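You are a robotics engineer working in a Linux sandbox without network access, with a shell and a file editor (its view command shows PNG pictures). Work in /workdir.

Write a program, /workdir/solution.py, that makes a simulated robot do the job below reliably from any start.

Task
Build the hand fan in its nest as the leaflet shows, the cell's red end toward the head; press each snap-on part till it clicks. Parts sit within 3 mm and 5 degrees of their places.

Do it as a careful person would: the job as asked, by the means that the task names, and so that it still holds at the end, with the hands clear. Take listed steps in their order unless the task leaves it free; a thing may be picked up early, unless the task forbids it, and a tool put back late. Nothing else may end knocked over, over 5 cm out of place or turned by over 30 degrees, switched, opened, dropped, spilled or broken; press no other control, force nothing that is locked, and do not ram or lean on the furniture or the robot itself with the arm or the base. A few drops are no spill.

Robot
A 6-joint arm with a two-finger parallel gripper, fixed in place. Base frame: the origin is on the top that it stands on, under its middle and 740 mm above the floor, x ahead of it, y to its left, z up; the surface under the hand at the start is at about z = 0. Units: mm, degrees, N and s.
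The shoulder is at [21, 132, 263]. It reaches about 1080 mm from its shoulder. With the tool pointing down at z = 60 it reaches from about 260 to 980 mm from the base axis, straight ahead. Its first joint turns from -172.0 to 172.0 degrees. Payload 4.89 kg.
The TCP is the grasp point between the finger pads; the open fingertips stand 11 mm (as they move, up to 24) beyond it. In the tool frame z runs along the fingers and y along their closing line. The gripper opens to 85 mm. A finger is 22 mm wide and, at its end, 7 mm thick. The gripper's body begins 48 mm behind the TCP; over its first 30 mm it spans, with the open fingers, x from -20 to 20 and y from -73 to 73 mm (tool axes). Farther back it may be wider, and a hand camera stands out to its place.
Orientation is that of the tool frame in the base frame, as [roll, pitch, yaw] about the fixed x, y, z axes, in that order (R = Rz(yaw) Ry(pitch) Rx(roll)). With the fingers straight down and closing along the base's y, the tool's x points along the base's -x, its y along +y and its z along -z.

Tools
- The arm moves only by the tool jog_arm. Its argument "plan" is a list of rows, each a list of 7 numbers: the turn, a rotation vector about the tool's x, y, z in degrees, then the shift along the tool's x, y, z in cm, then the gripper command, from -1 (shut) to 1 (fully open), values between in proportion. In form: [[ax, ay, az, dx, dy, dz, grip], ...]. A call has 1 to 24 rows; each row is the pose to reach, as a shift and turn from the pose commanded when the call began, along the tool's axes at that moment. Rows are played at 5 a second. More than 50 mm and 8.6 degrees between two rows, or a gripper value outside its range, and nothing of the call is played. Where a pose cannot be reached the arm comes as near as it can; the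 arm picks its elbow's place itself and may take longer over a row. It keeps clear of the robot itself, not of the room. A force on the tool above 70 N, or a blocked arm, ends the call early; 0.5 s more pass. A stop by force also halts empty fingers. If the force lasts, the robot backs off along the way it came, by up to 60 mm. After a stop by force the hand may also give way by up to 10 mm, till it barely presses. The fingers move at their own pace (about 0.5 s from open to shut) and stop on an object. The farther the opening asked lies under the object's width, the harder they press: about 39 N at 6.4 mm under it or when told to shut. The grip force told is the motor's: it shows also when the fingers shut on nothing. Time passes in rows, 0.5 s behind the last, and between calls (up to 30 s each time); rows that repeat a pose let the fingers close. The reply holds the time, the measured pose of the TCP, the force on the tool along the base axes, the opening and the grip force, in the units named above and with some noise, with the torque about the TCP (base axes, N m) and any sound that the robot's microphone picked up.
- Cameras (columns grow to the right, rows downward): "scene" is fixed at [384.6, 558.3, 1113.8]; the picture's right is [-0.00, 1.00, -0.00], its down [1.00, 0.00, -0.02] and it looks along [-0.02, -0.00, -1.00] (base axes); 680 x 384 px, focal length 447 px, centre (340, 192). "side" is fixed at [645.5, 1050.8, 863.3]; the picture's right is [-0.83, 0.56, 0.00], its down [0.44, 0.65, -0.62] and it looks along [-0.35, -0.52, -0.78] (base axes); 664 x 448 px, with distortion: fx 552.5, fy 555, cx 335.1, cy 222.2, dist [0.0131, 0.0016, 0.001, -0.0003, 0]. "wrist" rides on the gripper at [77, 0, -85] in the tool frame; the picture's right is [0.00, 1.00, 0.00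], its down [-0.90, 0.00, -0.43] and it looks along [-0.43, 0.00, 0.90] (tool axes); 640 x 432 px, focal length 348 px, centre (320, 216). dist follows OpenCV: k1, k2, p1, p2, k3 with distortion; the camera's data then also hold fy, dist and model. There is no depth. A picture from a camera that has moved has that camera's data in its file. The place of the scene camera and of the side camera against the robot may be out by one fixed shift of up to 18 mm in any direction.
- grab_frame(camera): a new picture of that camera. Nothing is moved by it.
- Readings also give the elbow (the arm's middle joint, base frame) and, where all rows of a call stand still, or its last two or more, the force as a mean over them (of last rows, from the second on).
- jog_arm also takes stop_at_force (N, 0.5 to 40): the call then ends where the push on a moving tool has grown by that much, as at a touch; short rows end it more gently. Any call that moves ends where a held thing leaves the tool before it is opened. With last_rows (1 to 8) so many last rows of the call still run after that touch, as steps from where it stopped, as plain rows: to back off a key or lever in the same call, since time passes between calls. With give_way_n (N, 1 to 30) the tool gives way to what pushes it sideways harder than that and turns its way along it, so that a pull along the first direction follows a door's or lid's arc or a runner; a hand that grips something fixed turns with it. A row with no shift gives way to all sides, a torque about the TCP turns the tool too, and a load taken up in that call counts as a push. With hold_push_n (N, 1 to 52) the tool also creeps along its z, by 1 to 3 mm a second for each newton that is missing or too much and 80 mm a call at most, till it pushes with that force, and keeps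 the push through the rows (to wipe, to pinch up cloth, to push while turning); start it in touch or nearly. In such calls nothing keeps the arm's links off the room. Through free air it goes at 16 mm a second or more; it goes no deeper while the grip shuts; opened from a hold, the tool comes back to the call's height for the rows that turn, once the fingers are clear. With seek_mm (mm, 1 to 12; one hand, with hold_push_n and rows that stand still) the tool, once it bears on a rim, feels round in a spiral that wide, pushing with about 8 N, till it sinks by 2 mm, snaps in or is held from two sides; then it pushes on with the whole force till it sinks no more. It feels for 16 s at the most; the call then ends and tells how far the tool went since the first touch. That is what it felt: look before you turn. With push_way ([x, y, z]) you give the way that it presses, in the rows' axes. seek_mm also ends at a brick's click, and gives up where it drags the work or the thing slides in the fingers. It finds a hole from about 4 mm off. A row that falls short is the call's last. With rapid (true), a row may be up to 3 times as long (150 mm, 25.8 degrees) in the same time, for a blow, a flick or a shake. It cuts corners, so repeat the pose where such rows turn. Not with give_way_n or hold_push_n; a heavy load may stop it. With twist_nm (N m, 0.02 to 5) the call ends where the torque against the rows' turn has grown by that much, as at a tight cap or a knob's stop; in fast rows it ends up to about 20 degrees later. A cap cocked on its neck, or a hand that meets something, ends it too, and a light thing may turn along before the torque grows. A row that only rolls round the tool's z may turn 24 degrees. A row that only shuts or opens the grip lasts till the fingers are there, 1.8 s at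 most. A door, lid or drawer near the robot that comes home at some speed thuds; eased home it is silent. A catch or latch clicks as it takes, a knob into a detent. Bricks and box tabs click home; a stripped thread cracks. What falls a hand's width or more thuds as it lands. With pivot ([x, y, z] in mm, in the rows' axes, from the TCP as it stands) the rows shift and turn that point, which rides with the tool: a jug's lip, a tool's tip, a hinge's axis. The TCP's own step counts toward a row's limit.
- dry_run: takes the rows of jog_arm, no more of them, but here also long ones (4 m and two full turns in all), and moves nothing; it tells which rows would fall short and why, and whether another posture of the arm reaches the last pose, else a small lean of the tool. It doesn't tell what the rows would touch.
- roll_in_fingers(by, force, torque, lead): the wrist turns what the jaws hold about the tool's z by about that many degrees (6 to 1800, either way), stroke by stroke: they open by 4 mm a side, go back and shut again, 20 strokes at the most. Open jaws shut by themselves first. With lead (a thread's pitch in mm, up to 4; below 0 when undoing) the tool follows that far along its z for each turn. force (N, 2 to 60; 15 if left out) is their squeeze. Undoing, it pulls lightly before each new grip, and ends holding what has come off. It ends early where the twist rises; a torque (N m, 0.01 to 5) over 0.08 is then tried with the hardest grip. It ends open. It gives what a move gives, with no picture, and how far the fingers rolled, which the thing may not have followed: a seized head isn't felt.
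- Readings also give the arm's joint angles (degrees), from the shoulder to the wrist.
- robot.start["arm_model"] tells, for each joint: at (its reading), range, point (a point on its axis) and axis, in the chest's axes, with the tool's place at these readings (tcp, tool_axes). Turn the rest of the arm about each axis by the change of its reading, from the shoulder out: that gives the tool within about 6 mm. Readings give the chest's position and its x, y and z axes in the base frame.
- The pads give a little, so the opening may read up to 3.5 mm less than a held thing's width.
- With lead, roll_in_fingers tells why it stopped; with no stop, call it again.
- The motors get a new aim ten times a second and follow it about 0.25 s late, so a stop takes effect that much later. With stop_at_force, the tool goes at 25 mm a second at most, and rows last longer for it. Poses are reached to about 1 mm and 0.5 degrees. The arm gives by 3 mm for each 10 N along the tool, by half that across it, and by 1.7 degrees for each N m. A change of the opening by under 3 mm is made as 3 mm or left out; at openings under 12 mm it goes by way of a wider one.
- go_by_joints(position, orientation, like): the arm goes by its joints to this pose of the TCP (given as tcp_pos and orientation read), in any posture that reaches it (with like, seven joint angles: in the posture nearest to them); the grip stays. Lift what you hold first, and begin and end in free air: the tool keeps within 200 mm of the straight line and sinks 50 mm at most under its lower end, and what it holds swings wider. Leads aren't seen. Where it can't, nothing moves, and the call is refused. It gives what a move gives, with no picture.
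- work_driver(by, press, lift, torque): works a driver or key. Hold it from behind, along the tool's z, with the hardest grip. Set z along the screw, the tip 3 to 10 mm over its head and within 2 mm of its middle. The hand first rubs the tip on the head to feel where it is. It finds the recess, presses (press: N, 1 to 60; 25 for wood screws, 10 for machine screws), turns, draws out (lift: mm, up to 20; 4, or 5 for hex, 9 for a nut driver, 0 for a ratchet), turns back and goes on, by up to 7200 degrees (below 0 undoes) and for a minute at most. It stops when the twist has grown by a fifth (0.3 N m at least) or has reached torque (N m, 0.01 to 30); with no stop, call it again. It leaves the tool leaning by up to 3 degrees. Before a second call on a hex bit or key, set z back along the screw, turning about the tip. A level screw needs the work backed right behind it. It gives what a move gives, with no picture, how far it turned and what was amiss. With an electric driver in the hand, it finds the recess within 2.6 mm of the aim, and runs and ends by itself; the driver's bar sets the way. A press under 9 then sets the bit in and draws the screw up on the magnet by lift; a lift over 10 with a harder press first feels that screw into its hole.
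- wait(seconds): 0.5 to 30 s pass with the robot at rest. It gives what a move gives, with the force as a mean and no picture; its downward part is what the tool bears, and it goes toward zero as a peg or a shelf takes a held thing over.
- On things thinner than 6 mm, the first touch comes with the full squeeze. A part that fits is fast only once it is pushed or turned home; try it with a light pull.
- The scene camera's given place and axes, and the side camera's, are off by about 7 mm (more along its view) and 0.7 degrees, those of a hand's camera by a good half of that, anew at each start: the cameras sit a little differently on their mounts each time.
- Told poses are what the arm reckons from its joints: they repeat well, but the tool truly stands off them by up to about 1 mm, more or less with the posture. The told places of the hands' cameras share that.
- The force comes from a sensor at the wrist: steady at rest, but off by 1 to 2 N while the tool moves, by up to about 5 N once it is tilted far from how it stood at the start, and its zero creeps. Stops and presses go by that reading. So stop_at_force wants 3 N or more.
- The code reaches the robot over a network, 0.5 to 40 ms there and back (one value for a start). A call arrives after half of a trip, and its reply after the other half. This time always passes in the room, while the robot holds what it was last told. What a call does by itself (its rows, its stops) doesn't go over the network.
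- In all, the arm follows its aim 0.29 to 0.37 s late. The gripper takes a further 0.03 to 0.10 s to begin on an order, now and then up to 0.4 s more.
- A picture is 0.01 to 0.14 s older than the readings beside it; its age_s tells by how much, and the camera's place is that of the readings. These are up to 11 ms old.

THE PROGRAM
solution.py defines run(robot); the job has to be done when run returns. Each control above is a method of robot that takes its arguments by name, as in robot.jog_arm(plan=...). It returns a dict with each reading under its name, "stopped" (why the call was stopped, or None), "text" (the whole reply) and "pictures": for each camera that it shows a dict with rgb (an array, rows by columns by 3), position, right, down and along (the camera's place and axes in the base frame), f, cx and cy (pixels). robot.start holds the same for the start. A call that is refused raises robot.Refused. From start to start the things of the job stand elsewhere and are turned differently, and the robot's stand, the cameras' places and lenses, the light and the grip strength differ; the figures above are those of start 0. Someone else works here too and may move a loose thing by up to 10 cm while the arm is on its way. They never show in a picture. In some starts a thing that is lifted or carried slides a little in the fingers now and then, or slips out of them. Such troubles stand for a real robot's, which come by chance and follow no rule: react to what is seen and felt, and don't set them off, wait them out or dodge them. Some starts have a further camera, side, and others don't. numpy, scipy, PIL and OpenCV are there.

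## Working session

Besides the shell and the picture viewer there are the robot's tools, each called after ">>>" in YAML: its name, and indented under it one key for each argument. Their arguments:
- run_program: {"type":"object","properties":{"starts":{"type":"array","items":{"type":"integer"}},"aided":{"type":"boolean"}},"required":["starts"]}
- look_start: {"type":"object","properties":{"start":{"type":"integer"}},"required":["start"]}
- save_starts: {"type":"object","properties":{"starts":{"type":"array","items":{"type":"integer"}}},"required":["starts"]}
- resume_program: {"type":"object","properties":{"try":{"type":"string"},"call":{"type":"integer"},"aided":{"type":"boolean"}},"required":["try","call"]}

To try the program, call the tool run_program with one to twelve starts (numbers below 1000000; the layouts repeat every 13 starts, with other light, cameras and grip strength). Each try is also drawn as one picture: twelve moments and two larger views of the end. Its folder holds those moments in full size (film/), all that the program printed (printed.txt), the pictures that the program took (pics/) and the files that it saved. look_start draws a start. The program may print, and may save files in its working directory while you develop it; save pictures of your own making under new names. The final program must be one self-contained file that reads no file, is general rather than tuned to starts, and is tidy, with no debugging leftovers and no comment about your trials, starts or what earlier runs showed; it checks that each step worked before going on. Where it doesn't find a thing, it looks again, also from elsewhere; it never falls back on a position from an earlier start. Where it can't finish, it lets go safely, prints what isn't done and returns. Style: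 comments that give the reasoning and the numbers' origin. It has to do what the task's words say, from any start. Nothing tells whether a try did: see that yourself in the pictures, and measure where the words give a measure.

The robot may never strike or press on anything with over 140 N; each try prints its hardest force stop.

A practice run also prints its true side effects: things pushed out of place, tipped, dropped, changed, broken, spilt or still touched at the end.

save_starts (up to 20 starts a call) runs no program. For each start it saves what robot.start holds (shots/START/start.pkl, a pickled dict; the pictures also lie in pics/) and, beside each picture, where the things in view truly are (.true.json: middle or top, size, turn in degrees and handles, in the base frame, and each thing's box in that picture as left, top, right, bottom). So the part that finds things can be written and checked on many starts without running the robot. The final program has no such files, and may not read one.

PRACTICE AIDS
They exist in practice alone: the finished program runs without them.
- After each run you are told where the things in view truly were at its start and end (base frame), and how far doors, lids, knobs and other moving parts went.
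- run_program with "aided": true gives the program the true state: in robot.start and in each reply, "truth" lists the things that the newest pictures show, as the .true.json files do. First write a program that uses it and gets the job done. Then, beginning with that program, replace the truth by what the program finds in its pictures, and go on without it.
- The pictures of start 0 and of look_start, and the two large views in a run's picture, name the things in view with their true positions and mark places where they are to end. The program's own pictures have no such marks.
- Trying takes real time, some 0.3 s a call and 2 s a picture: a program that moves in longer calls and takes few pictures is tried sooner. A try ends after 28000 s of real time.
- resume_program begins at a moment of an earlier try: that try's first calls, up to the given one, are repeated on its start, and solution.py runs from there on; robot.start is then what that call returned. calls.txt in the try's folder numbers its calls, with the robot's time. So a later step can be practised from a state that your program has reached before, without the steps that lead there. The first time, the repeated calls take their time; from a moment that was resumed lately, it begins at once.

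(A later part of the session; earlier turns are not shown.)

```bash
cd /workdir && cat src/a_geo.py src/b_shape.py src/c_models.py
```

```text
import collections
import contextlib
import copy
import functools
import itertools

import cv2
import numpy as np
from scipy.spatial import ConvexHull
from scipy.spatial.transform import Rotation

# ---------------------------------------------------------------- geometry
# Poses are 4 x 4 matrices; lengths are in mm and angles in degrees.

X, Y, Z = np.eye(3)
inv = np.linalg.inv
norm = np.linalg.norm


def unit(v):
    return np.asarray(v, float) / norm(v)


def pose(place=(0, 0, 0), axes=np.eye(3)):
    T = np.eye(4)
    T[:3, :3], T[:3, 3] = axes, place
    return T


def shift(x=0, y=0, z=0):
    return pose((x, y, z))


def turn(axis, degrees):
    return pose(axes=Rotation.from_rotvec(unit(axis) * degrees, degrees=True).as_matrix())


def nudge(six):
    """The pose for a shift (first three numbers) and a rotation vector (last three)."""
    return pose(six[:3], Rotation.from_rotvec(six[3:], degrees=True).as_matrix())


def six_of(T):
    return np.r_[T[:3, 3], Rotation.from_matrix(T[:3, :3]).as_rotvec(degrees=True)]


def apply(T, points):
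    return np.asarray(points, float) @ T[:3, :3].T + T[:3, 3]


def at(T):
    return T[:3, 3].copy()


def heading(degrees):
    return np.array([np.cos(np.radians(degrees)), np.sin(np.radians(degrees)), 0])


def bearing(v):
    return np.degrees(np.arctan2(v[1], v[0]))


def slope(v):
    """The angle between a direction and straight up."""
    return np.degrees(np.arctan2(norm(v[:2]), v[2]))


def flat(place, yaw, z=0):
    """The upright pose at height z over or under a place."""
    return shift(place[0], place[1], z) @ turn(Z, yaw)


def apart(A, B):
    """Distance and angle between two poses."""
    six = six_of(inv(A) @ B)
    return norm(six[:3]), norm(six[3:])


DOWN = turn(X, 180)  # fingers straight down, closing along y, the camera on the +x side


# ---------------------------------------------------------------- shapes

def rectangle(x0, x1, y0, y1, z):
    return np.array([(x0, y0, z), (x1, y0, z), (x1, y1, z), (x0, y1, z)], float)


def box(x0, x1, y0, y1, z0, z1):
    return np.vstack([rectangle(x0, x1, y0, y1, z0), rectangle(x0, x1, y0, y1, z1)])


def circle(radius, z, x=0, y=0):
    sides = int(np.clip(3 * radius, 12, 64))
    # Widened so that the middles of the sides, where edges are sampled, lie on the circle.
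    radius = radius / np.cos(np.pi / sides)
    return np.array([radius * heading(360 * k / sides) + (x, y, z) for k in range(sides)])


def cylinder(radius, z0, z1, x=0, y=0):
    return np.vstack([circle(radius, z0, x, y), circle(radius, z1, x, y)])


def faces(corners):
    """The planes that bound the convex hull of the corners."""
    return np.unique(ConvexHull(corners).equations.round(5), axis=0)


def hidden(points, eye, solids):
    """Which points lie in, or seen from the eye behind, one of the convex solids."""
    result = np.zeros(len(points), bool)
    for planes in solids:
        # Each solid is shrunk by 0.15 mm so that it does not hide its own edges.
        a = points @ planes[:, :3].T + planes[:, 3] + 0.15
        b = planes[:, :3] @ eye + planes[:, 3] + 0.15
        crossing = a / np.where(a == b, 1e-9, a - b)
        enters = np.where(a > 0, np.where(b < a, crossing, 9), 0).max(1)
        leaves = np.where((b > 0) & (b > a), crossing, 1).min(1)
        result |= enters < leaves
    return result


class Shape:
    """A thing's edges, sampled at a spacing, and the room that it takes.

    solids are convex pieces, given by their corners, whose edges show; marks and undersides are loops of edges on
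    faces that look up and down; screens only hide edges. The room is that of the solids and screens, or the bulk.
    """

    def __init__(self, spacing, solids=(), marks=(), screens=(), undersides=(), bulk=()):
        samples = []

        def edge(a, b, left, right, sharp):
            count = max(1, round(norm(b - a) / spacing))
            for k in range(count):
                samples.append([*(a + (b - a) * (k + 0.5) / count), *unit(b - a), *left, *right, sharp])

        for corners in solids:
            hull = ConvexHull(corners)
            normals = hull.equations[:, :3]
            for i, j in ((i, j) for i, row in enumerate(hull.neighbors) for j in row if i < j):
                if normals[i] @ normals[j] < 0.99999:
                    a, b = corners[np.intersect1d(hull.simplices[i], hull.simplices[j])]
                    # Two faces that both show differ enough in shade only at a bend of over 50 degrees.
                    edge(a, b, normals[i], normals[j], normals[i] @ normals[j] < 0.64)
        for loops, normal in ((marks, Z), (undersides, -Z)):
            for a, b in (side for loop in loops for side in zip(loop, np.roll(loop, -1, axis=0))):
                edge(a, b, normal, normal, True)
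        self.samples = np.array(samples)
        self.solids = [faces(corners) for corners in (*solids, *screens)]
        self.bodies = list(bulk) or [*solids, *screens]
        self.corners = np.vstack(self.bodies)
        self.middle = (self.corners.min(0) + self.corners.max(0)) / 2
        self.radius = norm(self.corners - self.middle, axis=1).max()

    def placed(self, T):
        return [apply(T, body) for body in self.bodies]

    def plus(self, other, T):
        """This shape with another fixed to it at the pose T."""
        both = copy.copy(self)
        points, *directions, sharp = np.split(other.samples, [3, 6, 9, 12], axis=1)
        moved = np.hstack([apply(T, points), *(d @ T[:3, :3].T for d in directions), sharp])
        both.samples = np.vstack([self.samples, moved])
        both.solids = self.solids + [planes @ inv(T) for planes in other.solids]
        both.bodies = self.bodies + other.placed(T)
        both.corners = np.vstack(both.bodies)
        return both

    def edges(self, eye):
        """Points and directions of the edges that show from the eye (in the shape's frame)."""
        points, tangents, left, right, sharp = np.split(self.samples, [3, 6, 9, 12], axis=1)
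        first, second = (((eye - points) * n).sum(1) > 0 for n in (left, right))
        shows = (first != second) | (first & (sharp[:, 0] > 0))
        shows[shows] = ~hidden(points[shows], eye, self.solids)
        return points[shows], tangents[shows]


# ---------------------------------------------------------------- the things
# Sizes were measured in calibrated pictures. Unless noted, a thing's origin is the middle of its
# underside, z is up, and x points toward the fan's head once the thing is fitted.

def extruded(x0, x1, profile):
    """A bar along x whose cross-section is the (y, z) profile and its mirror image."""
    return np.array([(x, sign * y, z) for x in (x0, x1) for sign in (1, -1) for y, z in profile])


def chamfered(radius, z0, z1, chamfer, x=0):
    return np.vstack([cylinder(radius, z0, z1 - chamfer, x), circle(radius - chamfer, z1, x)])


# The robot's own slab, pedestal and pole, in the base frame.
STAND = Shape(50, [box(-110, 150, -215, 130, 68, 104), cylinder(100, 0, 68, 30)])
POLE = cylinder(30, 104, 700, -70, -170)
# Nest: origin on the bench under the ring's centre.
NEST_TOP = 12.2
NEST_PIECES = [box(-185, 59.8, -64.7, 64.7, 0, NEST_TOP), cylinder(50, NEST_TOP, 22.2),
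               box(-67, -53, -18.3, 18.3, NEST_TOP, 23)]
NEST = Shape(3, NEST_PIECES, bulk=NEST_PIECES + [box(-135, -122, 18 * s, 28 * s, 0, 33) for s in (1, -1)])
# Leaflet: origin at the middle of its front foot; it leans back, toward +x, by 35 degrees.
LEAFLET = Shape(6, marks=[np.array([(0, -210, 1), (0, 210, 1), (185, 210, 265), (185, -210, 265)])],
                bulk=[box(0.7 * (z - 12), 193, -210, 210, 0, z) for z in range(12, 277, 12)])
REST = Shape(3, [box(-101, 101, -52, 52, 0, 6), box(-76, -64, -22, 22, 6, 16.5)])
# Shell: origin under the head's centre. Its rim and the top of its handle are what shows well.
BOWL = [np.array([r * heading(a + side) + z * Z for side in (0, 15) for r, z in ((37, 8), (41, 8), (41, 43), (46, 43))])
        for a in range(0, 360, 15)] + [cylinder(37, 0, 8.5)]
TROUGH = [box(-135, -44, -18.1, 18.1, 11, 15), box(-140, -133, -18.1, 18.1, 11, 26),
          *(box(-135, -44, 16.3 * s, 18.1 * s, 11, 26) for s in (1, -1))]
SHELL = Shape(2, [np.vstack([circle(46.1, 42.6), circle(46, 37.4)])],
              [circle(40.9, 43.4), rectangle(-135.3, -47, -18.1, 18.1, 26.1), rectangle(-133.2, -47, -16.3, 16.3, 26.1)],
              [cylinder(44, 14, 41.9)], bulk=BOWL + TROUGH)
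MOTOR = Shape(1, [np.vstack([circle(11.6, 0), circle(11.95, 15.8)]), cylinder(1, 17, 24)], [circle(3.15, 16.7)])
BLADE = np.array([(-2.3, 10.9, 8.9), (-8, 18.5, 9), (-11.6, 23.7, 9), (-12.4, 27.8, 9), (-11.3, 32.3, 9),
                  (-6.9, 33.4, 7.7), (0, 34.3, 5.4), (7.6, 33, 3.3), (12.2, 27.7, 2.6), (13.6, 20.7, 2.6),
                  (11.4, 14.8, 2.6), (7, 8.4, 2.2)])
BLADES, HUB = [apply(turn(Z, 72 * k), BLADE) for k in range(5)], chamfered(10.9, 0, 17.5, 0.9)
ROTOR = Shape(1.5, [], BLADES + [circle(10, 17.5)], [HUB], BLADES + [circle(10.9, 0)], [HUB, cylinder(34.5, 2, 9.2)])
# Board: upright, its chamfered edge down and its components toward -x.
SOCKET = box(-4, -0.8, -4.25, 4.25, 11.2, 17.6)
BOARD = Shape(1, [extruded(-0.8, 0.8, [(12, 0), (13, 1), (13, 19.8)]), SOCKET], screens=[box(-5, -0.8, -8, 8, 2, 8)])
# Of a board that stands in a slot, only the top edge and the socket under it show clearly.
BOARD_TOP = Shape(1, [SOCKET], [rectangle(-0.8, 0.8, -13, 13, 19.8)], BOARD.bodies[:1])
# Cell: origin at its centre, the red end toward +x.
CELL = Shape(1.5, [apply(turn(Y, 90), chamfered(9.1, 19, 32.5, 0.5)),
                   apply(turn(Y, -90), chamfered(9.1, -19, 32.5, 0.5))])
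COVER = Shape(1.5, [extruded(-44.4, 44.4, [(18.1, 3.4), (18.1, 9), (16, 12.8), (11.3, 14.8)]),
                    chamfered(3, 14.8, 20.5, 0.6, 20.1)], [circle(0.9, 14.8, 2.1, y) for y in (-5, 0, 5)],
              undersides=[rectangle(-42.7, 44.4, -15.5, 15.5, 1)])
KNOB = Shape(1, [cylinder(8.1, 0, 9.3)], undersides=[circle(3.4, 0)])
# Tail loop: origin under the slotted face.
TAIL = Shape(1.2, [extruded(-10.1, 0, [(17, 0), (17, 19.9), (11.7, 24.3)]), box(-23.5, -18.4, -16.6, 16.6, 0, 8),
                   *(box(-18.4, -10.1, 13.6 * s, 16.6 * s, 0, 8) for s in (1, -1)), box(-0.1, 0, -3.3, 3.3, 0, 14)])
GUARD = Shape(2, [cylinder(40.2, 0.9, 3.9)], [circle(36.9, 3.9), circle(15.3, 3.7), circle(11, 12.9)],
              [chamfered(12, 3.7, 12.9, 1)], [circle(36.9, 0.9), circle(15.3, 0.9)])
CAP = Shape(1.2, [cylinder(16.1, 0, 10.3)], undersides=[circle(12.3, 0)])
# Cell holder: its slot for the board runs along x through two pairs of posts; four more posts keep the cell.
HOLDER = Shape(1.5, [box(-50, 50, -40, 40, 0, 6.2)]
               + [box(x, x + 5.3, 1.1 * s, 4 * s, 6.2, 14.3) for x in (-42, -15.2) for s in (1, -1)],
               screens=[box(x, x + 2.5, 21 * s, 27.5 * s, 6.2, 14.3) for x in (11, 32) for s in (1, -1)])
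SLOTS = [shift(-26, 0, 6.2) @ turn(Z, side) for side in (90, -90)]

# How the loose things lie about: their colour and the height at which most of it shows, the turn after which they
# look the same (0: any), their pose over a level frame, how far they may be off it in height, roll and pitch, the
# piece that has the colour, if not all of it has, and how far they can tip over when they fall.
Look = collections.namedtuple('Look', 'shape colour height period lying play patch tumble',
                              defaults=(shift(), (0.15, 0, 0), None, 180))
LOOKS = dict(
    # The shell may lie on the bench, on its rest or half on each.
    shell=Look(SHELL, 'grey', 33, 360, shift(z=2) @ turn(Y, -2), (3, 3, 4), tumble=30),
    rest=Look(REST, 'blue', 6, 360, tumble=0),
    holder=Look(HOLDER, 'blue', 6, 360, tumble=0),
    # The cell's sleeve is as green as the bench, so the cell is sought by its red end.
    cell=Look(CELL, 'red', 18, 360, shift(-25.75, 0, 9.2), patch=CELL.bodies[0]),
    rotor=Look(ROTOR, 'blue', 7, 72),
    knob=Look(KNOB, 'blue', 6, 0),
    guard=Look(GUARD, 'grey', 4, 0),
    cover=Look(COVER, 'grey', 10, 360),
    cap=Look(CAP, 'grey', 6, 0),
    motor=Look(MOTOR, 'grey', 10, 0),
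    tail=Look(TAIL, 'grey', 12, 360),
    # The board lies on its components, its top edge toward +x.
    board=Look(BOARD, 'green', 6, 360, shift(z=5.4) @ turn(Y, 4.5) @ turn(Z, 180) @ turn(Y, -90) @ shift(z=-10)))
BOARD_ON_BACK = shift(z=0.8) @ turn(Y, 90) @ shift(z=-10)
STANDING_BOARD = Look(BOARD_TOP, 'grey', 18, 360, patch=rectangle(-4, -0.8, -4.25, 4.25, 17.6))

# The parts in the leaflet's order. x, tips: where on the part the fingertips go, so that they stay clear of the
# shell; width: what the pads hold there; top: the height of the face to press on; seat: the part's pose in the
# shell (the shell's in the nest); mouth: its height there where it first comes near anything on the way down.
Part = collections.namedtuple('Part', 'x tips width top seat mouth')
PARTS = dict(
    shell=Part(-85, 13, 36.2, None, shift(0, 0, NEST_TOP), 24),
    motor=Part(0, 7, 23.9, 16, shift(0, 0, 4.5), 11),
    rotor=Part(0, 9.5, 21.6, 17.5, shift(0, 0, 21), 32),
    board=Part(-5, 13.5, 26, None, shift(-53.9, 0, 12.9), 26),
    cell=Part(0, -2, 18.2, 9.1, shift(-96.5, 0, 21.5), 33),
    cover=Part(0, 3.5, 36.2, 14.8, shift(-90.9, 0, 22.3), 31),
    knob=Part(0, 2.5, 15.8, 9.3, shift(-70.8, 0, 36.4), 43),
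    tail=Part(-12, 4, 34.4, 24.3, shift(-135.8, 0, 11), 37),
    guard=Part(0, 5.5, 24, 12.9, shift(0, 0, 39.1), 44),
    cap=Part(0, 2.5, 31.8, 10.3, shift(0, 0, 42.1), 52))


def all_round(z, width):
    return [(shift(z=z) @ turn(Z, yaw), width) for yaw in range(0, 180, 15)]


# Where a part can be pinched, however it lies: poses whose y axis runs from pad to pad, and the width there.
PINCHES = dict(
    shell=[(shift(x, 0, 20), 36.2) for x in (-85, -70, -105)],
    motor=all_round(8, 23.9) + all_round(13, 23.9),
    rotor=all_round(14, 21.6) + all_round(6, 68),
    board=[(shift(z=z), 26) for z in (10, 4, 16)] + [(shift(0, y, 10) @ turn(X, 90), 19.8) for y in (0, -8, 8)],
    cell=[(shift(x) @ turn(X, roll), 18.2) for x in (0, -15, 15) for roll in (0, 20, -20)],
    cover=[(shift(x, 0, 7), 36.2) for x in (0, -25, 30)] + [(shift(-10, 0, 7.4) @ turn(X, 90), 14.8)],
    knob=all_round(4.7, 15.8),
    tail=[(shift(-5, 0, 10), 34.4), (shift(-17, 0, 4), 33.2), (shift(-11.75, 0, 4) @ turn(Z, 90), 23.5)],
    guard=all_round(9, 24) + all_round(2.4, 80.4),
    cap=all_round(5.2, 31.8))
```

```bash
cd /workdir && cat src/d_vision.py src/e_arm.py
```

```text
# ---------------------------------------------------------------- pictures

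# Maps of the bench cover all that the arm reaches, in cells of 2 mm; columns run along x and rows along y.
MESH, EXTENT, MAP = 2, 1100, (1101, 1101)


def cells(points):
    return ((np.asarray(points)[..., :2] + EXTENT) / MESH).round().astype(np.int32)


def disc(radius):
    size = 2 * round(radius / MESH) + 1
    return cv2.getStructuringElement(cv2.MORPH_ELLIPSE, (size, size))


# The hand camera in the tool frame, from the robot's data sheet.
CAMERA = pose((77, 0, -85), np.array([[0, 1, 0], [-0.90277, 0, -0.43013], [-0.43013, 0, 0.90277]]).T)


def reach_of_tips(gap):
    """How far the fingertips stand beyond the TCP: they swing on 57 mm links (11 mm open, 24.6 at most)."""
    return 11.2 + 0.96 * (np.sqrt(57.15 ** 2 - (gap / 2 - 4.9) ** 2) - 43.05)


def finger_boxes(gap):
    """Pad, finger and links of each side, as boxes in the tool frame."""
    tip, y = reach_of_tips(gap), gap / 2
    side = [box(-11, 11, y, y + 7.5, tip - 38, tip),
            np.vstack([rectangle(-8, 8, y + 7, y + 9, tip - 10), box(-8, 8, y + 7, y + 21, tip - 55, tip - 22)]),
            np.vstack([rectangle(-19, 19, y - 1, y + 27, tip - 40), rectangle(-20, 20, 5, 73, -55)])]
    return [corners * (1, sign, 1) for corners in side for sign in (1, -1)]


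class View:
    """A picture with its camera; for the hand camera, also the correction to its told pose, the TCP and the gap."""

    def __init__(self, picture, mount=np.eye(4), tcp=None, gap=None):
        self.rgb = picture['rgb'].astype(np.float32)
        self.size = np.array(self.rgb.shape[1::-1])
        axes = Rotation.from_matrix(np.array([picture[k] for k in ('right', 'down', 'along')]).T)
        self.told = pose(picture['position'], axes.as_matrix())
        if tcp is not None:
            # The told places of the camera and of the TCP disagree by up to 1 mm; moves go by the TCP's.
            self.told[:3, 3] += tcp - at(self.told @ inv(CAMERA))
        self.camera = self.told @ mount
        self.hand = self.told @ inv(CAMERA)
        self.focal = np.array([picture['f'], picture.get('fy', picture['f'])])
        self.centre = np.array([picture['cx'], picture['cy']]) - 0.5
        self.robot = [POLE, *STAND.bodies, *(apply(self.hand, body) for body in (finger_boxes(gap) if gap else []))]
        self.screens = [faces(body) for body in self.robot]
        smooth = cv2.GaussianBlur(self.rgb, (0, 0), 0.7)
        self.slopes = [cv2.Sobel(smooth, -1, dx, 1 - dx, scale=1 / 8) for dx in (1, 0)]
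        # Most of a picture is plain, so the median slope tells the grain; an edge has to stand well over it.
        self.faint = 0.8 + 2 * np.median(norm(self.slopes[0], axis=2))

    def hide(self, shape, T):
        """From now on, edges behind the shape at the pose T are not expected to show."""
        self.screens += [planes @ inv(T) for planes in shape.solids]

    def project(self, points, camera=None):
        local = apply(inv(self.camera if camera is None else camera), points)
        return self.centre + self.focal * local[..., :2] / np.maximum(local[..., 2:], 1)

    def inside(self, pixels, margin=3):
        return ((pixels > margin) & (pixels < self.size - 1 - margin)).all(-1)

    @property
    def matrix(self):
        """Takes points of the base frame to pixels, both in homogeneous form."""
        return np.vstack([np.c_[np.diag(self.focal), self.centre], Z]) @ inv(self.camera)[:3]

    @property
    def rays(self):
        """The direction in which each pixel looks."""
        pixels = np.dstack(np.meshgrid(*map(np.arange, self.size)))
        return np.dstack([(pixels - self.centre) / self.focal, np.ones(self.size[::-1])]) @ self.camera[:3, :3].T

    def plan(self, image, z):
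        """An image of this view's size redrawn on the map, as if all that it shows lay at the height z."""
        places = np.array([[MESH, 0, -EXTENT], [0, MESH, -EXTENT], [0, 0, z], [0, 0, 1]])
        return cv2.warpPerspective(image.astype(np.float32), self.matrix @ places, MAP,
                                   flags=cv2.INTER_LINEAR | cv2.WARP_INVERSE_MAP)

    def silhouette(self, bodies, brush=5):
        """Which pixels the convex bodies (corners in the base frame) take up, painted with a brush that wide."""
        mask = np.zeros(self.size[::-1], np.uint8)
        for body in bodies:
            depth = apply(inv(self.camera), body)[:, 2] - 10
            ahead = body[depth > 0]
            # What reaches behind the camera is cut off 10 mm before it.
            cuts = [a + (b - a) * p / (p - q) for a, p in zip(ahead, depth[depth > 0])
                    for b, q in zip(body[depth <= 0], depth[depth <= 0])]
            if len(ahead):
                cv2.fillConvexPoly(mask, cv2.convexHull(self.project([*ahead, *cuts]).round().astype(np.int32)), 1)
        return cv2.dilate(mask, np.ones((brush, brush))) > 0

    def colours(self):
        """For each pixel, from 0 to 1, how much it looks like each material; brightness does not count."""
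        r, g, b = np.log(cv2.GaussianBlur(self.rgb, (0, 0), 0.8) + 5).transpose(2, 0, 1)

        def over(value, limit):
            return np.clip(0.5 + (value - limit) / 0.1, 0, 1)

        # As (r - g, b - g) the bench reads about (-0.6, -0.17), white and grey (0, 0), the blue things (-0.4, 0.3
        # or more) and the board (-0.6, -0.35). Glare draws each toward white. The board's green is only some 0.16
        # yellower than the bench's, which colour casts could undo, so it is judged against the bench.
        yellow = g - b + 0.25 * (r - g)
        bench = np.median(np.append(yellow[(g - r > 0.3) & (g > b)], 0))
        return dict(grey=over(r - g, -0.17) * over(g - r, -0.35) * over(g - b, -0.12), red=over(r - g, 0.45),
                    blue=over(b - g, 0.08), green=over(yellow - bench, 0.09) * over(g - r, 0.17))

    def clarity(self):
        """How well each pixel shows the bench: best straight under the camera, not at all behind the robot."""
        steepness = np.maximum(-self.rays[..., 2] / norm(self.rays, axis=2), 0)
        return steepness ** 8 * (steepness > 0.5) * ~self.silhouette(self.robot)

    def tint(self, bodies, colour):
        """The share of the bodies' silhouette that has the colour, as far as the robot leaves it in sight."""
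        mask = self.silhouette(bodies, 1) & ~self.silhouette(self.robot)
        return self.colours[colour][mask].sum() / (mask.sum() + 10)

    def outline(self, shape, T):
        """The shape's edge points that should show, with their pixels and the edges' normals there."""
        points, tangents = shape.edges(apply(inv(T), at(self.camera)))
        pixels = self.project(apply(T, points))
        along = self.project(apply(T, points + 0.1 * tangents)) - pixels
        normals = along[:, ::-1] * (-1, 1) / (norm(along, axis=1, keepdims=True) + 1e-9)
        keep = self.inside(pixels) & ~hidden(apply(T, points), at(self.camera), self.screens)
        return points[keep], pixels[keep], normals[keep]

    def changes(self, earlier):
        """For each pixel, from 0 to 1, how much it shows something else than an earlier view from the same place."""
        places = at(self.camera) + self.rays * (25 - self.camera[2, 3]) / self.rays[..., 2:]
        then = cv2.remap(earlier.rgb, earlier.project(places).astype(np.float32), None, cv2.INTER_LINEAR,
                         borderMode=cv2.BORDER_REPLICATE)
        # The shell's play in the nest may have moved its edges and its fine grille by a pixel or two.
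        now, then = (np.log(cv2.GaussianBlur(rgb, (0, 0), 1.5) + 25) for rgb in (self.rgb, then))
        now -= np.median(now - then, axis=(0, 1))  # the exposure varies
        excess = now - np.clip(now, cv2.erode(then, np.ones((3, 3))), cv2.dilate(then, np.ones((3, 3))))
        # A change of hue cannot be a shadow, so it counts threefold.
        change = abs(excess).max(2) + 2 * np.ptp(excess, axis=2)
        return np.clip(change / 0.15 - 0.3, 0, 1) * ~self.silhouette(self.robot)

    def keep(self, mask):
        """Forgets all edges but those in or next to the mask."""
        mask = cv2.dilate(mask.astype(np.uint8), np.ones((5, 5)))[..., None]
        self.slopes = [slope * mask for slope in self.slopes]

    def directions(self, blur=0):
        """The edges' directions as double angles: a match scores 1, texture averages 0, and contrast hardly counts."""
        gx, gy = self.slopes
        xx, xy, yy = (gx * gx).sum(2), (gx * gy).sum(2), (gy * gy).sum(2)
        field = np.dstack([xx - yy, 2 * xy]) / (xx + yy + 4 * self.faint ** 2)[..., None]
        return cv2.GaussianBlur(field, (0, 0), blur) if blur else field

    def nearest_edges(self, pixels, normals, reach):
        """For each pixel, the offset along its normal to the best edge within reach (nan if none)."""
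        steps = np.arange(-reach - 0.5, reach + 0.6, 0.5)
        where = (pixels[:, None] + steps[:, None] * normals[:, None]).astype(np.float32)
        gx, gy = (cv2.remap(g, where, None, cv2.INTER_CUBIC) for g in self.slopes)
        nx, ny = normals.T[:, :, None, None]
        across, along = norm(gx * nx + gy * ny, axis=2), norm(gx * ny - gy * nx, axis=2)
        before, here, after = across[:, :-2], across[:, 1:-1], across[:, 2:]
        peak = (here >= before) & (here > after) & (here > self.faint) & (here > 1.5 * along[:, 1:-1])
        merit = peak * here / (here + 3 * self.faint) * (1 - 0.6 * (steps[1:-1] / reach) ** 2)
        best = np.arange(len(pixels)), merit.argmax(1)
        vertex = 0.25 * (before - after)[best] / np.minimum((before - 2 * here + after)[best], -1e-6)
        return np.where(peak[best], steps[1:-1][best[1]] + vertex, np.nan)


def lattice(radius, step, height=0):
    """Shifts a step apart, within a radius sideways and a height up and down."""
    level, upright = (np.arange(-(span // step), span // step + 1) * step for span in (radius, height))
    return np.array([p for p in itertools.product(level, level, upright) if norm(p[:2]) <= radius])


def distinct(pixels):
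    """The numbers of those pixels that are left when each square of four keeps one."""
    return np.sort(np.unique(pixels // 2 @ (1, 1000), return_index=True)[1])


def search(views, shape, guesses, shifts, blur=0):
    """Tries each guess with all the shifts; gives the poses whose edges best follow the pictures', best first."""
    fields, results = [view.directions(blur) for view in views], []
    for T in guesses:
        scores = np.zeros(len(shifts))
        for view, field in zip(views, fields):
            points, pixels, normals = view.outline(shape, T)
            count = len(distinct(pixels))
            if count:
                some = distinct(pixels)[np.linspace(0, count - 1, min(count, 160 // len(views))).astype(int)]
                lens = view.matrix.astype(np.float32)
                starts, steps = lens[:, :3] @ apply(T, points[some]).T + lens[:, 3:], lens[:, :3] @ shifts.T
                u, v, w = starts.astype(np.float32)[:, :, None] + steps.astype(np.float32)[:, None]
                nx, ny = normals[some].T
                found = cv2.remap(field, u / w, v / w, cv2.INTER_LINEAR)
                scores += ((nx * nx - ny * ny) @ found[..., 0] + 2 * nx * ny @ found[..., 1]) * count / len(some)
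        results.append((scores.max(), pose(shifts[scores.argmax()]) @ T))
    return [T for _, T in sorted(results, key=lambda result: -result[0])]


def refine(views, shape, T, freedom, reaches=(3, 2, 1.5), frame=None, mount_freedom=(0,) * 6, seen=None):
    """Fits the shape's pose to the edges in the views.

    freedom holds how far the pose may plausibly be off along and about each axis of the frame (0: not at all;
    the frame is the shape's own if none is given), mount_freedom the same for the hand camera, which is then corrected in the views.
    seen may give for each view the pose at which the shape appears in it, if that is far from T.
    Gives the pose and the support: the share of the shape's edges that the pictures show within a pixel.
    """
    spread = np.r_[freedom, mount_freedom].astype(float)
    free = np.flatnonzero(spread)
    cameras = [view.camera for view in views]
    frame = T if frame is None else frame
    x, support = np.zeros(12), 0

    def moved(x):
        return frame @ nudge(x[:6]) @ inv(frame) @ T

    for reach in reaches:
        matches, expected = [], 0
        for view, camera, start in zip(views, cameras, seen or [moved(x)] * len(views)):
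            points, pixels, normals = view.outline(shape, start)
            expected += len(points)
            if len(points):
                offsets = view.nearest_edges(pixels, normals, reach)
                ok = ~np.isnan(offsets)
                matches.append((view, camera, points[ok], (pixels * normals).sum(1)[ok] + offsets[ok], normals[ok]))
        if sum(len(match[2]) for match in matches) < 12:
            return T, 0

        def misses(x):
            placed, mount = moved(x), nudge(x[6:])
            return np.concatenate([(view.project(apply(placed, points), camera @ mount) * normals).sum(1) - found
                                   for view, camera, points, found, normals in matches])

        for _ in range(4):
            r = misses(x)
            J = np.stack([(misses(x + 0.01 * np.eye(12)[i]) - r) / 0.01 for i in free], axis=1)
            # Cauchy weights drop false edges. Neighbouring samples err alike, so 40 count as independent per view.
            scale = max(0.4, reach / 4, np.median(np.abs(r)))
            w = min(1, 40 * len(views) / len(r)) / (0.4 ** 2 * (1 + (r / scale) ** 2))
            x[free] -= np.linalg.solve(J.T @ (w[:, None] * J) + np.diag(spread[free] ** -2),
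                                       J.T @ (w * r) + x[free] / spread[free] ** 2)
        for view, camera in zip(views, cameras):
            view.camera = camera @ nudge(x[6:])
        support, seen = (np.abs(misses(x)) < 1).sum() / expected, None
    return moved(x), support


# ---------------------------------------------------------------- the arm

class Trouble(Exception):
    """A step did not work out; a fresh attempt may."""


class Missing(Exception):
    """The job cannot go on."""


WIDEST = 85  # the gripper's full opening
STIFFNESS = 10 / 3  # N for each mm that the arm gives along the tool; twice that across it


def between(A, B, step=45, twist=8):
    """Poses along the straight line from A to B, no farther apart than a row may be."""
    six = six_of(inv(A) @ B)
    count = int(max(1, np.ceil(norm(six[:3]) / step), np.ceil(norm(six[3:]) / twist)))
    return [A @ nudge(six * k / count) for k in range(1, count + 1)]


class Linkage:
    """The arm's geometry in its usual posture; the link lengths are those of the arm model."""

    def __init__(self, start):
        model = start['arm_model']
        self.origin = np.add(model['point'][0], start['chest position'])
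        self.limits = np.delete(model['range'], 2, axis=0)  # the third of the seven joints is a dummy
        self.limits[2] = 20, 160  # a straighter elbow moves the hand poorly; a sharper one meets the robot's body

    def solve(self, T):
        """Joint angles and the centres of the two elbow and three wrist housings; None if out of reach."""
        x, _, z, place = T[:3].T
        wrist = place - 242.1 * z - self.origin
        if norm(wrist[:2]) < 160:
            return None
        j1 = bearing(wrist) - np.degrees(np.arcsin(134 / norm(wrist[:2])))
        out, side = heading(j1), heading(j1 + 90)
        if abs(z @ side) > 0.9:
            return None
        back = unit(np.cross(side, z))
        u, v = (wrist + 100 * back) @ out, (wrist + 100 * back)[2]
        cosine = (u * u + v * v - 425 ** 2 - 392 ** 2) / (2 * 425 * 392)
        if abs(cosine) > 1:
            return None
        j3 = np.arccos(cosine)
        j2 = np.arctan2(u, v) - np.arctan2(392 * np.sin(j3), 425 + 392 * cosine)
        j4 = j2 + j3 + np.arctan2(-back[2], -back @ out)
        j6 = np.arctan2(np.cross(back, x) @ z, back @ x)
        joints = np.r_[j1, np.degrees([j2, j3, j4, np.arccos(z @ side), j6])]
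        elbow = 425 * (np.sin(j2) * out + np.cos(j2) * Z)
        return joints, self.origin + [elbow + 138 * side, elbow, wrist + 100 * back - 134 * side, wrist + 100 * back, wrist]

    def margin(self, T):
        """How many degrees the joints stay from their limits at T (negative if it cannot be reached)."""
        solution = self.solve(T)
        if solution is None:
            return -99
        room = np.minimum(solution[0] - self.limits[:, 0], self.limits[:, 1] - solution[0])
        return room.min()

    def axes(self, joints):
        j1, j2, j3, j4, j5, j6 = joints
        return (turn(Z, j1) @ turn(Y, j2 + j3 - j4) @ turn(X, 90 - j5) @ turn(Z, 180 - j6) @ DOWN)[:3, :3]

    def at_ease(self, T):
        """T moved toward or away from the base to where the hand can turn and rise freely."""
        wrist = (at(T) - 242.1 * T[:3, 2] - self.origin) * (1, 1, 0)
        return pose(unit(wrist) * np.clip(norm(wrist), 420, 750) - wrist) @ T

    def swing(self, A, B):
        """Poses from A to B round the base, with the wrist turning the way that its limits allow."""
        joints = [self.solve(T)[0] for T in (A, B)]
        wrists = [at(T) - 242.1 * T[:3, 2] - self.origin for T in (A, B)]
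        polar = [np.array([norm(w[:2]), bearing(w), at(T)[2]]) for w, T in zip(wrists, (A, B))]

        def point(t):
            radius, angle, height = polar[0] + (polar[1] - polar[0]) * t
            axes = self.axes(joints[0] + (joints[1] - joints[0]) * t)
            place = self.origin + radius * heading(angle) + 242.1 * axes[:, 2]
            return pose((place[0], place[1], height), axes)

        fine = [point(t) for t in np.linspace(0, 1, 9)]
        count = int(np.ceil(8 * max((np.array(apart(P, Q)) / (45, 8)).max() for P, Q in zip(fine, fine[1:]))))
        return [point(k / count) for k in range(1, count)] + [B]


class Arm:
    """Moves the tool to poses in the base frame. Rows count from the commanded pose, so that is tracked."""

    def __init__(self, robot):
        self.robot, self.reading = robot, robot.start
        self.linkage = Linkage(robot.start)
        self.goal, self.opening = self.pose, self.gap
        self.clicked, self.tare = False, np.zeros(3)

    @property
    def pose(self):
        axes = Rotation.from_euler('xyz', self.reading['orientation'], degrees=True)
        return pose(self.reading['tcp_pos'], axes.as_matrix())

    @property
    def gap(self):
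        return self.reading['finger_gap']

    @property
    def force(self):
        """The force on the tool, against the reading when it last began to feel its way."""
        return self.reading['wrist_force'] - self.tare

    @property
    def push(self):
        return self.force[2]

    def rows(self, poses):
        rows, last = [], np.zeros(3)
        for T in poses:
            step, twist = np.split(six_of(inv(self.goal) @ T), 2)
            # Past half a revolution, a rotation vector has to grow on and not flip.
            last = twist - 360 * unit(twist) if norm(twist - last) > 200 else twist
            rows.append(np.r_[last, step / 10, min(1, 2 * self.opening / WIDEST - 1)].tolist())
        return rows

    def accepts(self, poses):
        """Whether the robot, which alone knows its own body and stand, can pass through the poses."""
        some = np.unique(np.linspace(len(poses) - 1, 0, 24).round().astype(int))
        return 'fall short' not in self.robot.dry_run(plan=self.rows([poses[k] for k in some]))['text']

    def call(self, poses, **options):
        """Plays one call's rows; True if the touch that was asked for ended them."""
        try:
            self.reading = self.robot.jog_arm(plan=self.rows(poses), **options)
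        except self.robot.Refused as refusal:
            raise Trouble(str(refusal)) from refusal
        self.clicked |= 'snap' in str(self.reading.get('heard'))
        stopped = self.reading['stopped']
        if 'seek_mm' in options:
            self.goal = self.pose
        elif not stopped:
            self.goal = poses[-1]
        elif 'as was asked' in stopped:
            way = unit(at(poses[-1]) - at(self.goal))
            self.goal = pose(way * (way @ (at(self.pose) - at(self.goal)))) @ self.goal
            return True
        else:
            self.goal = self.pose
            raise Trouble(stopped)
        return False

    def follow(self, poses):
        """Goes through the poses, in free air."""
        while poses:
            # Beyond half a revolution the rows' rotation vectors would lie farther apart than their poses.
            batch = list(itertools.takewhile(lambda T: apart(self.goal, T)[1] < 170, poses[:24]))
            poses = poses[len(batch):]
            self.call(batch)
            distance, angle = apart(self.goal, self.pose)
            if distance > 6 or angle > 4:
                self.goal = self.pose
                raise Trouble('the arm fell short of a pose')
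            if distance > 1 or angle > 0.5:
                # Poses are reached to 1 mm and 0.5 degrees; more than that is drift in the tracking.
                self.goal = self.goal @ nudge(0.7 * six_of(inv(self.goal) @ self.pose))
                poses = between(self.goal, poses[0]) + poses[1:] if poses else []

    def move(self, T, step=45):
        self.follow(between(self.goal, T, step))

    def settle(self, T):
        """Goes to T and takes out what is left of the sideways error; the arm ignores steps under 0.8 mm."""
        self.move(shift(z=2) @ T, 10)
        self.tare += self.force
        for _ in range(3):
            miss = (at(T) - at(self.pose)) * (1, 1, 0)
            if norm(miss) < 0.25:
                break
            self.call([pose(miss - 0.8 * Z) @ self.goal])

    def feel(self, depth, step=1.5):
        """Goes down to the height depth, or until the push on the tool has grown by 4 N."""
        self.tare += self.force
        poses = between(self.goal, shift(z=depth - self.pose[2, 3]) @ self.goal, step)
        for first in range(0, len(poses), 24):
            if self.call(poses[first:first + 24], stop_at_force=4):
                break

    def ease(self):
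        """Takes the push off, so that nothing springs when the fingers open."""
        for _ in range(3):
            if self.push > 4:
                self.call([shift(z=self.push / STIFFNESS) @ self.goal])

    def rise(self, height):
        self.move(shift(z=height) @ self.goal, 15)

    def grip(self, opening):
        self.opening = max(0, opening)
        self.call([self.goal])
```

```bash
cd /workdir && cat src/f_room.py src/g_find.py
```

```text
# ---------------------------------------------------------------- keeping clear

def skin(corners, spacing):
    """Points all over the surface of the corners' convex hull."""
    points = []
    for triangle in corners[ConvexHull(corners).simplices]:
        n = int(np.ceil(norm(triangle - np.roll(triangle, 1, axis=0), axis=1).max() / spacing))
        points.append([(i, j, n - i - j) for i in range(n + 1) for j in range(n + 1 - i)] @ triangle / n)
    points = np.vstack(points)
    return points[np.unique((points / (0.6 * spacing)).round(), axis=0, return_index=True)[1]]


# Behind the fingers, in the tool frame: the gripper's body, the wrist sensor, and the camera on its bracket.
BODY = np.vstack([skin(corners, 14) for corners in
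                  (box(-20, 20, -73, 73, -78, -48), cylinder(48, -200, -78), box(30, 98, -21, 21, -130, -65))])
# The arm's housings reach some 65 mm from their centres; their upper halves can meet nothing that the lower miss.
HOUSING = np.array([65 * (np.cos(dip) * heading(a) - np.sin(dip) * Z)
                    for a in range(0, 360, 30) for dip in (0, 0.5, 1, 1.5)])


@functools.cache
def hand_points(gap):
    """Points on the hand, in the tool frame."""
    return np.vstack([BODY] + [np.vstack([corners, skin(corners, 8)]) for corners in finger_boxes(gap)])


@functools.cache
def sweep_points(width, opening):
    """Points on the room that the fingers sweep as they close from an opening on a width, in the tool frame."""
    return np.vstack([skin(np.vstack(ends), 2.5) for ends in zip(finger_boxes(width), finger_boxes(opening))])


class Room:
    """What is known to stand on the bench."""

    def __init__(self, linkage):
        self.linkage = linkage
        self.things = {'stand': (STAND, shift())}  # name: (shape, pose)

    def __getitem__(self, name):
        return self.things[name][1]

    def bodies(self, names):
        return [body for name in names if name in self.things for body in self.things[name][0].placed(self[name])]

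    def floor(self, place):
        """The height of what a thing would lie on at a place: the bench, or the plate of a fixture."""
        for name in {'nest', 'rest', 'holder'} & set(self.things):
            plate, point = self.things[name][0].bodies[0], apply(inv(self[name]), place)
            if (plate.min(0) < point)[:2].all() and (point < plate.max(0))[:2].all():
                return plate[:, 2].max()
        return 0

    def beside_nest(self, place):
        """How far a place is from the nest's plate."""
        plate, point = NEST.bodies[0], apply(inv(self['nest']), place)
        return norm((point - np.clip(point, plate.min(0), plate.max(0)))[:2])

    def relief(self, margin, without=(), centre=0, zoom=1):
        """Gives a function that tells how high things stand at points, with all of them widened by the margin.

        With a zoom it is that much finer, and holds only around the centre.
        """
        heights = np.full(MAP, -1, np.float32)  # the fingertips may brush the bare bench
        bodies = self.bodies(name for name in self.things if name not in without)
        for body in sorted(bodies, key=lambda body: body[:, 2].max()):
            top = body[:, 2].max() + min(margin - 1.2, 1)
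            cv2.fillConvexPoly(heights, cv2.convexHull(cells((body - centre) * zoom)), top)
        heights = cv2.dilate(heights, disc(margin * zoom)).T
        return lambda points: heights[tuple(np.clip(cells((points - centre) * zoom), 0, MAP[0] - 1).T)]

    def free_places(self, near):
        """Places on the bench that are clear all round and easy to reach, the nearest first."""
        places = apply(self['nest'], list(itertools.product(range(-380, 1, 30), range(-480, 481, 30), [0])))
        reach = norm((places - self.linkage.origin)[:, :2], axis=1)
        places = places[(self.relief(50)(places) < 0) & (reach > 400) & (reach < 780)]
        return places[np.argsort(norm(places - near, axis=1))]

    def robot_points(self, T, hand):
        joints = self.linkage.solve(T)[1]
        centres = np.vstack([joints, np.linspace(joints[1], joints[2], 6)[1:-1]])
        return np.vstack([apply(T, hand), (centres[:, None] + HOUSING).reshape(-1, 3)])

    def lift(self, T, hand, relief):
        """How far the tool would have to rise from T for the hand and the arm to clear the relief."""
        points = self.robot_points(T, hand)
        return (relief(points) - points[:, 2]).max()

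    def overhang(self, T, hand):
        """How far the robot stands out toward the walls, which are just past the bench's back and right edges."""
        if self.linkage.margin(T) < 0:
            return np.inf
        if 'nest' not in self.things:
            return 0
        # The nest is bolted square to the bench, 350 mm from the one edge and 640 mm from the other.
        x, y, _ = apply(inv(self['nest']), self.robot_points(T, hand)).T
        return max(0, x.max() - 330, -640 - y.min())

    def fits(self, T, hand, relief, rise=0):
        """Whether the tool can stand at T, and rise from there."""
        return (self.overhang(T, hand) == 0 and self.lift(T, hand, relief) <= 0
                and self.overhang(shift(z=rise) @ T, hand) == 0)

    def route(self, stops, hand, pace):
        """Rows through the stops: straight up, round the base low over whatever is in the way, and straight down."""
        way = stops[:1] + [T for P, Q in zip(stops, stops[1:]) for T in self.linkage.swing(P, Q)]
        if pace < 1:  # a load is kept low
            way = [shift(z=min(stop[2, 3] for stop in stops) - T[2, 3]) @ T for T in way]
        if not all(map(self.linkage.solve, way)):
            return None
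        # Passing 12 mm over at least 20 mm also clears any small part that is no longer where it was seen.
        relief = self.relief(18)
        level = np.array([T[2, 3] for T in way])
        needed = level + [max(0, self.lift(T, hand, lambda points: np.maximum(relief(points), 20) + 12)) for T in way]
        # The arm cuts corners, so it climbs a row early, comes down a row late and pauses at both ends.
        blocked = np.pad(np.where(needed > level, needed, 0), 1)
        needed = np.max([needed, blocked[:-2], blocked[2:]], axis=0)
        way = [shift(z=z) @ T for z, T in zip(needed - level, way)]
        overhangs = [self.overhang(T, hand) for T in way]
        if max(overhangs) == np.inf or max(overhangs) > overhangs[0] + 10:
            return None
        way = [stops[0], way[0], *way, way[-1], stops[-1]]
        return [T for P, Q in zip(way, way[1:]) for T in between(P, Q, 48 * pace, 8.3 * pace ** 0.5)]

# ---------------------------------------------------------------- finding things

def nest_candidates(view):
    """Rough poses of the nest, best first: where a pale plate with a dark ring and two dark bars matches the map."""
    shown = view.plan(np.ones(view.size[::-1]), 15)[::2, ::2] > 0.99
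    pale = np.sqrt(view.plan(view.rgb.min(2), 15))[::2, ::2]
    pale[~shown] = np.median(pale[shown])
    ticks = np.arange(-160, 161, 2 * MESH)
    grid = np.dstack([*np.meshgrid(ticks, ticks), np.zeros((len(ticks),) * 2)])
    yaws, scores = range(0, 360, 5), []
    for yaw in yaws:
        x, y, _ = np.moveaxis(apply(shift(-62.5) @ turn(Z, -yaw), grid), 2, 0)
        r = np.hypot(x, y)
        dark = ((r > 35) & (r < 50)) | ((abs(x + 60) < 7) & (abs(y) < 18)) | ((abs(x + 128) < 7) & (abs(y) < 28))
        plate = (abs(x + 62.5) < 122.5) & (abs(y) < 65) & ~dark
        # The ring gets three times the weight, so that it counts about as much as the outline.
        weight = (abs(x + 62.5) < 140) * (abs(y) < 83) * (1 + 2 * (r < 60))
        weight = weight / weight.sum()
        pattern = plate - (weight * plate).sum()
        variance = cv2.filter2D(pale ** 2, -1, weight) - cv2.filter2D(pale, -1, weight) ** 2
        scores.append(cv2.filter2D(pale, -1, weight * pattern)
                      / np.sqrt((np.maximum(variance, 0) + 1) * (weight * pattern ** 2).sum()))
    best, which = np.max(scores, axis=0), np.argmax(scores, axis=0)
    # Other things correlate by 0.5 at the most.
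    peaks = np.argwhere((best == cv2.dilate(best, np.ones((31, 31)))) & shown & (best > 0.52))
    return [flat(2 * MESH * peak[::-1] - EXTENT, yaws[which[tuple(peak)]]) @ shift(62.5)
            for peak in sorted(peaks, key=lambda peak: -best[tuple(peak)])]


def mosaic(views, colour, z, known):
    """A map of how much each place at the height z shows the colour, where the known bodies do not hide it."""
    weights = [view.clarity * ~view.silhouette(known) for view in views]
    total = sum(view.plan(weight * view.colours[colour], z) for view, weight in zip(views, weights))
    return total / (sum(view.plan(weight, z) for view, weight in zip(views, weights)) + 1e-4)


def coloured(look, T):
    """The bodies of a thing at the pose T that have its colour."""
    return look.shape.placed(T) if look.patch is None else [apply(T, look.patch)]


def candidates(patches, look):
    """Level poses at which the thing's footprint has the colour and the band around it has not, with their scores."""
    size = int(norm(look.shape.corners, axis=1).max() / MESH) + 8
    x, y, width, height = cv2.boundingRect(cv2.dilate((patches > 0.5).astype(np.uint8), np.ones((21, 21))))
    if not width:
        return []
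    patches = patches[y:y + height, x:x + width]
    yaws, scores = range(0, look.period or 1, 12), []
    for yaw in yaws:
        footprint = np.zeros((2 * size + 1,) * 2, np.float32)
        for body in coloured(look, turn(Z, yaw) @ look.lying):
            cv2.fillConvexPoly(footprint, cv2.convexHull((body[:, :2] / MESH + size).round().astype(np.int32)), 1)
        band = cv2.dilate(footprint, disc(10)) - cv2.dilate(footprint, disc(2))
        scores.append(cv2.filter2D(patches, -1, footprint / footprint.sum() - band / band.sum(),
                                   borderType=cv2.BORDER_CONSTANT))
    best, which = np.max(scores, axis=0), np.argmax(scores, axis=0)
    peaks = np.argwhere((best == cv2.dilate(best, np.ones((17, 17)))) & (best > 0.25))
    return [(best[tuple(peak)], flat(MESH * (peak[::-1] + (x, y)) - EXTENT, yaws[which[tuple(peak)]]))
            for peak in sorted(peaks, key=lambda peak: -best[tuple(peak)])]


def best_views(views, shape, T):
    """The one or two views that show most of the shape from nearest by."""
    def quality(view):
        corners = view.project(apply(T, shape.corners))
        columns, rows = corners[view.inside(corners)].astype(int).T
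        return (view.clarity[rows, columns] ** 0.3).sum() / norm(at(view.camera) - at(T))

    views = sorted(views, key=quality, reverse=True)[:2]
    return [view for view in views if quality(view) >= 0.4 * quality(views[0])]


def measure(views, look, T, radius, swivel):
    """Fits a thing that lies within a radius and a swivel of the pose T; gives its pose and the support."""
    F = T @ inv(look.lying)
    yaws = range(-swivel, swivel + 1, 3) if look.period else (0,)
    heights, _, pitches = ((-play, 0, play) if play > 1 else (0,) for play in look.play)
    guesses = [F @ turn(Z, yaw) @ shift(z=z) @ turn(Y, pitch) @ look.lying
               for yaw in yaws for z in heights for pitch in pitches]
    freedom = (4, 4, *look.play, 4 * bool(look.period))
    fits = [refine(views, look.shape, S, freedom, (4, 3, 2, 1.5), S @ inv(look.lying))
            for S in search(views[:1], look.shape, guesses, lattice(radius, 0.8))[:len(heights) + len(pitches) - 1]]
    return max(fits, key=lambda fit: fit[1], default=(T, 0))


def end_for_end(look, T):
    middle = pose(apply(T, look.shape.middle))
    return middle @ turn(Z, 180) @ inv(middle) @ T


def identify(views, look, F):
    """Fits a thing at a candidate's level pose, whose colour patch does not tell which end is which."""
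    views = best_views(views, look.shape, F @ look.lying)
    if look.shape is CELL:
        return measure(views, look, F @ look.lying, 6, 180)
    ends = [F @ look.lying, end_for_end(look, F @ look.lying)][:1 + (look.period == 360)]
    return max((measure(views, look, T, 10, 12) for T in ends), key=lambda fit: fit[1])


def attitudes(look):
    """All the ways in which a thing may be turned, 15 degrees apart, or 12 mm at the ends of a long thing."""
    step = min(15, int(700 / look.shape.radius))
    spins = [turn(Y, -90)] if look.shape is CELL else [turn(Z, spin) for spin in range(0, look.period or 1, step)]
    return [turn(Z, yaw) @ turn(Y, tilt) @ spin for tilt in range(0, look.tumble + 1, step) for spin in spins
            for yaw in np.linspace(0, 360, max(1, round(360 / step * np.sin(np.radians(tilt)))), endpoint=False)]


def evidence(views, shape, T):
    """The number of the shape's edge points that show, less half the number of those that should and do not."""
    total = 0
    for view in views:
        _, pixels, normals = view.outline(shape, T)
        if len(pixels):
            shows = abs(view.nearest_edges(pixels, normals, 1.5)) < 1
            total += len(distinct(pixels[shows])) - len(distinct(pixels[~shows])) / 2
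    return total


def measure_fallen(views, masks, look, places, anchor):
    """Fits a thing that may lie any way up, with its anchor point at that of the places which the masks show best."""
    shape, places = look.shape, places.reshape(-1, 3)
    size = shape.radius * views[0].focal[0] / views[0].camera[2, 3]  # in pixels
    votes = np.zeros(len(places))
    for view, mask in zip(views, masks):
        pixels = view.project(places)
        columns, rows = pixels[view.inside(pixels)].round().astype(int).T
        votes[view.inside(pixels)] += cv2.GaussianBlur(mask.astype(np.float32), (0, 0), size / 3)[rows, columns] ** 0.5
    if votes.max() < 0.2 * len(views):
        return shift(), 0
    guesses = [pose(places[votes.argmax()]) @ R @ pose(-anchor) for R in attitudes(look)]
    step = 1.5 + shape.radius / 25
    guesses = search(views, shape, guesses, lattice(5 * step, step, 6 * step), 1 + size / 25)[:60]
    freedom = (5, 5, 5, 10 * (shape is not CELL), 10, 10 * bool(look.period))

    def best(guesses):
        guesses = search(views, shape, guesses, lattice(4, 1, 4), 1 + size / 60)[:30]
        fits = [refine(views, shape, T, freedom, (7, 5, 3, 2, 1.5), T @ pose(shape.middle)) for T in guesses]
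        return max(fits, key=lambda fit: evidence(views, shape, fit[0]))[0]

    # Many a part has nearly the same outline when it is turned over or end for end.
    T = best(guesses)
    T = best([T] + [shift(z=z) @ T @ pose(shape.middle) @ turn(axis, 180) @ pose(-shape.middle)
                    for axis in (X, Y, Z) for z in (-5, 0, 5)])
    return refine(views, shape, T, freedom, (2, 1.5), T @ pose(shape.middle))
```

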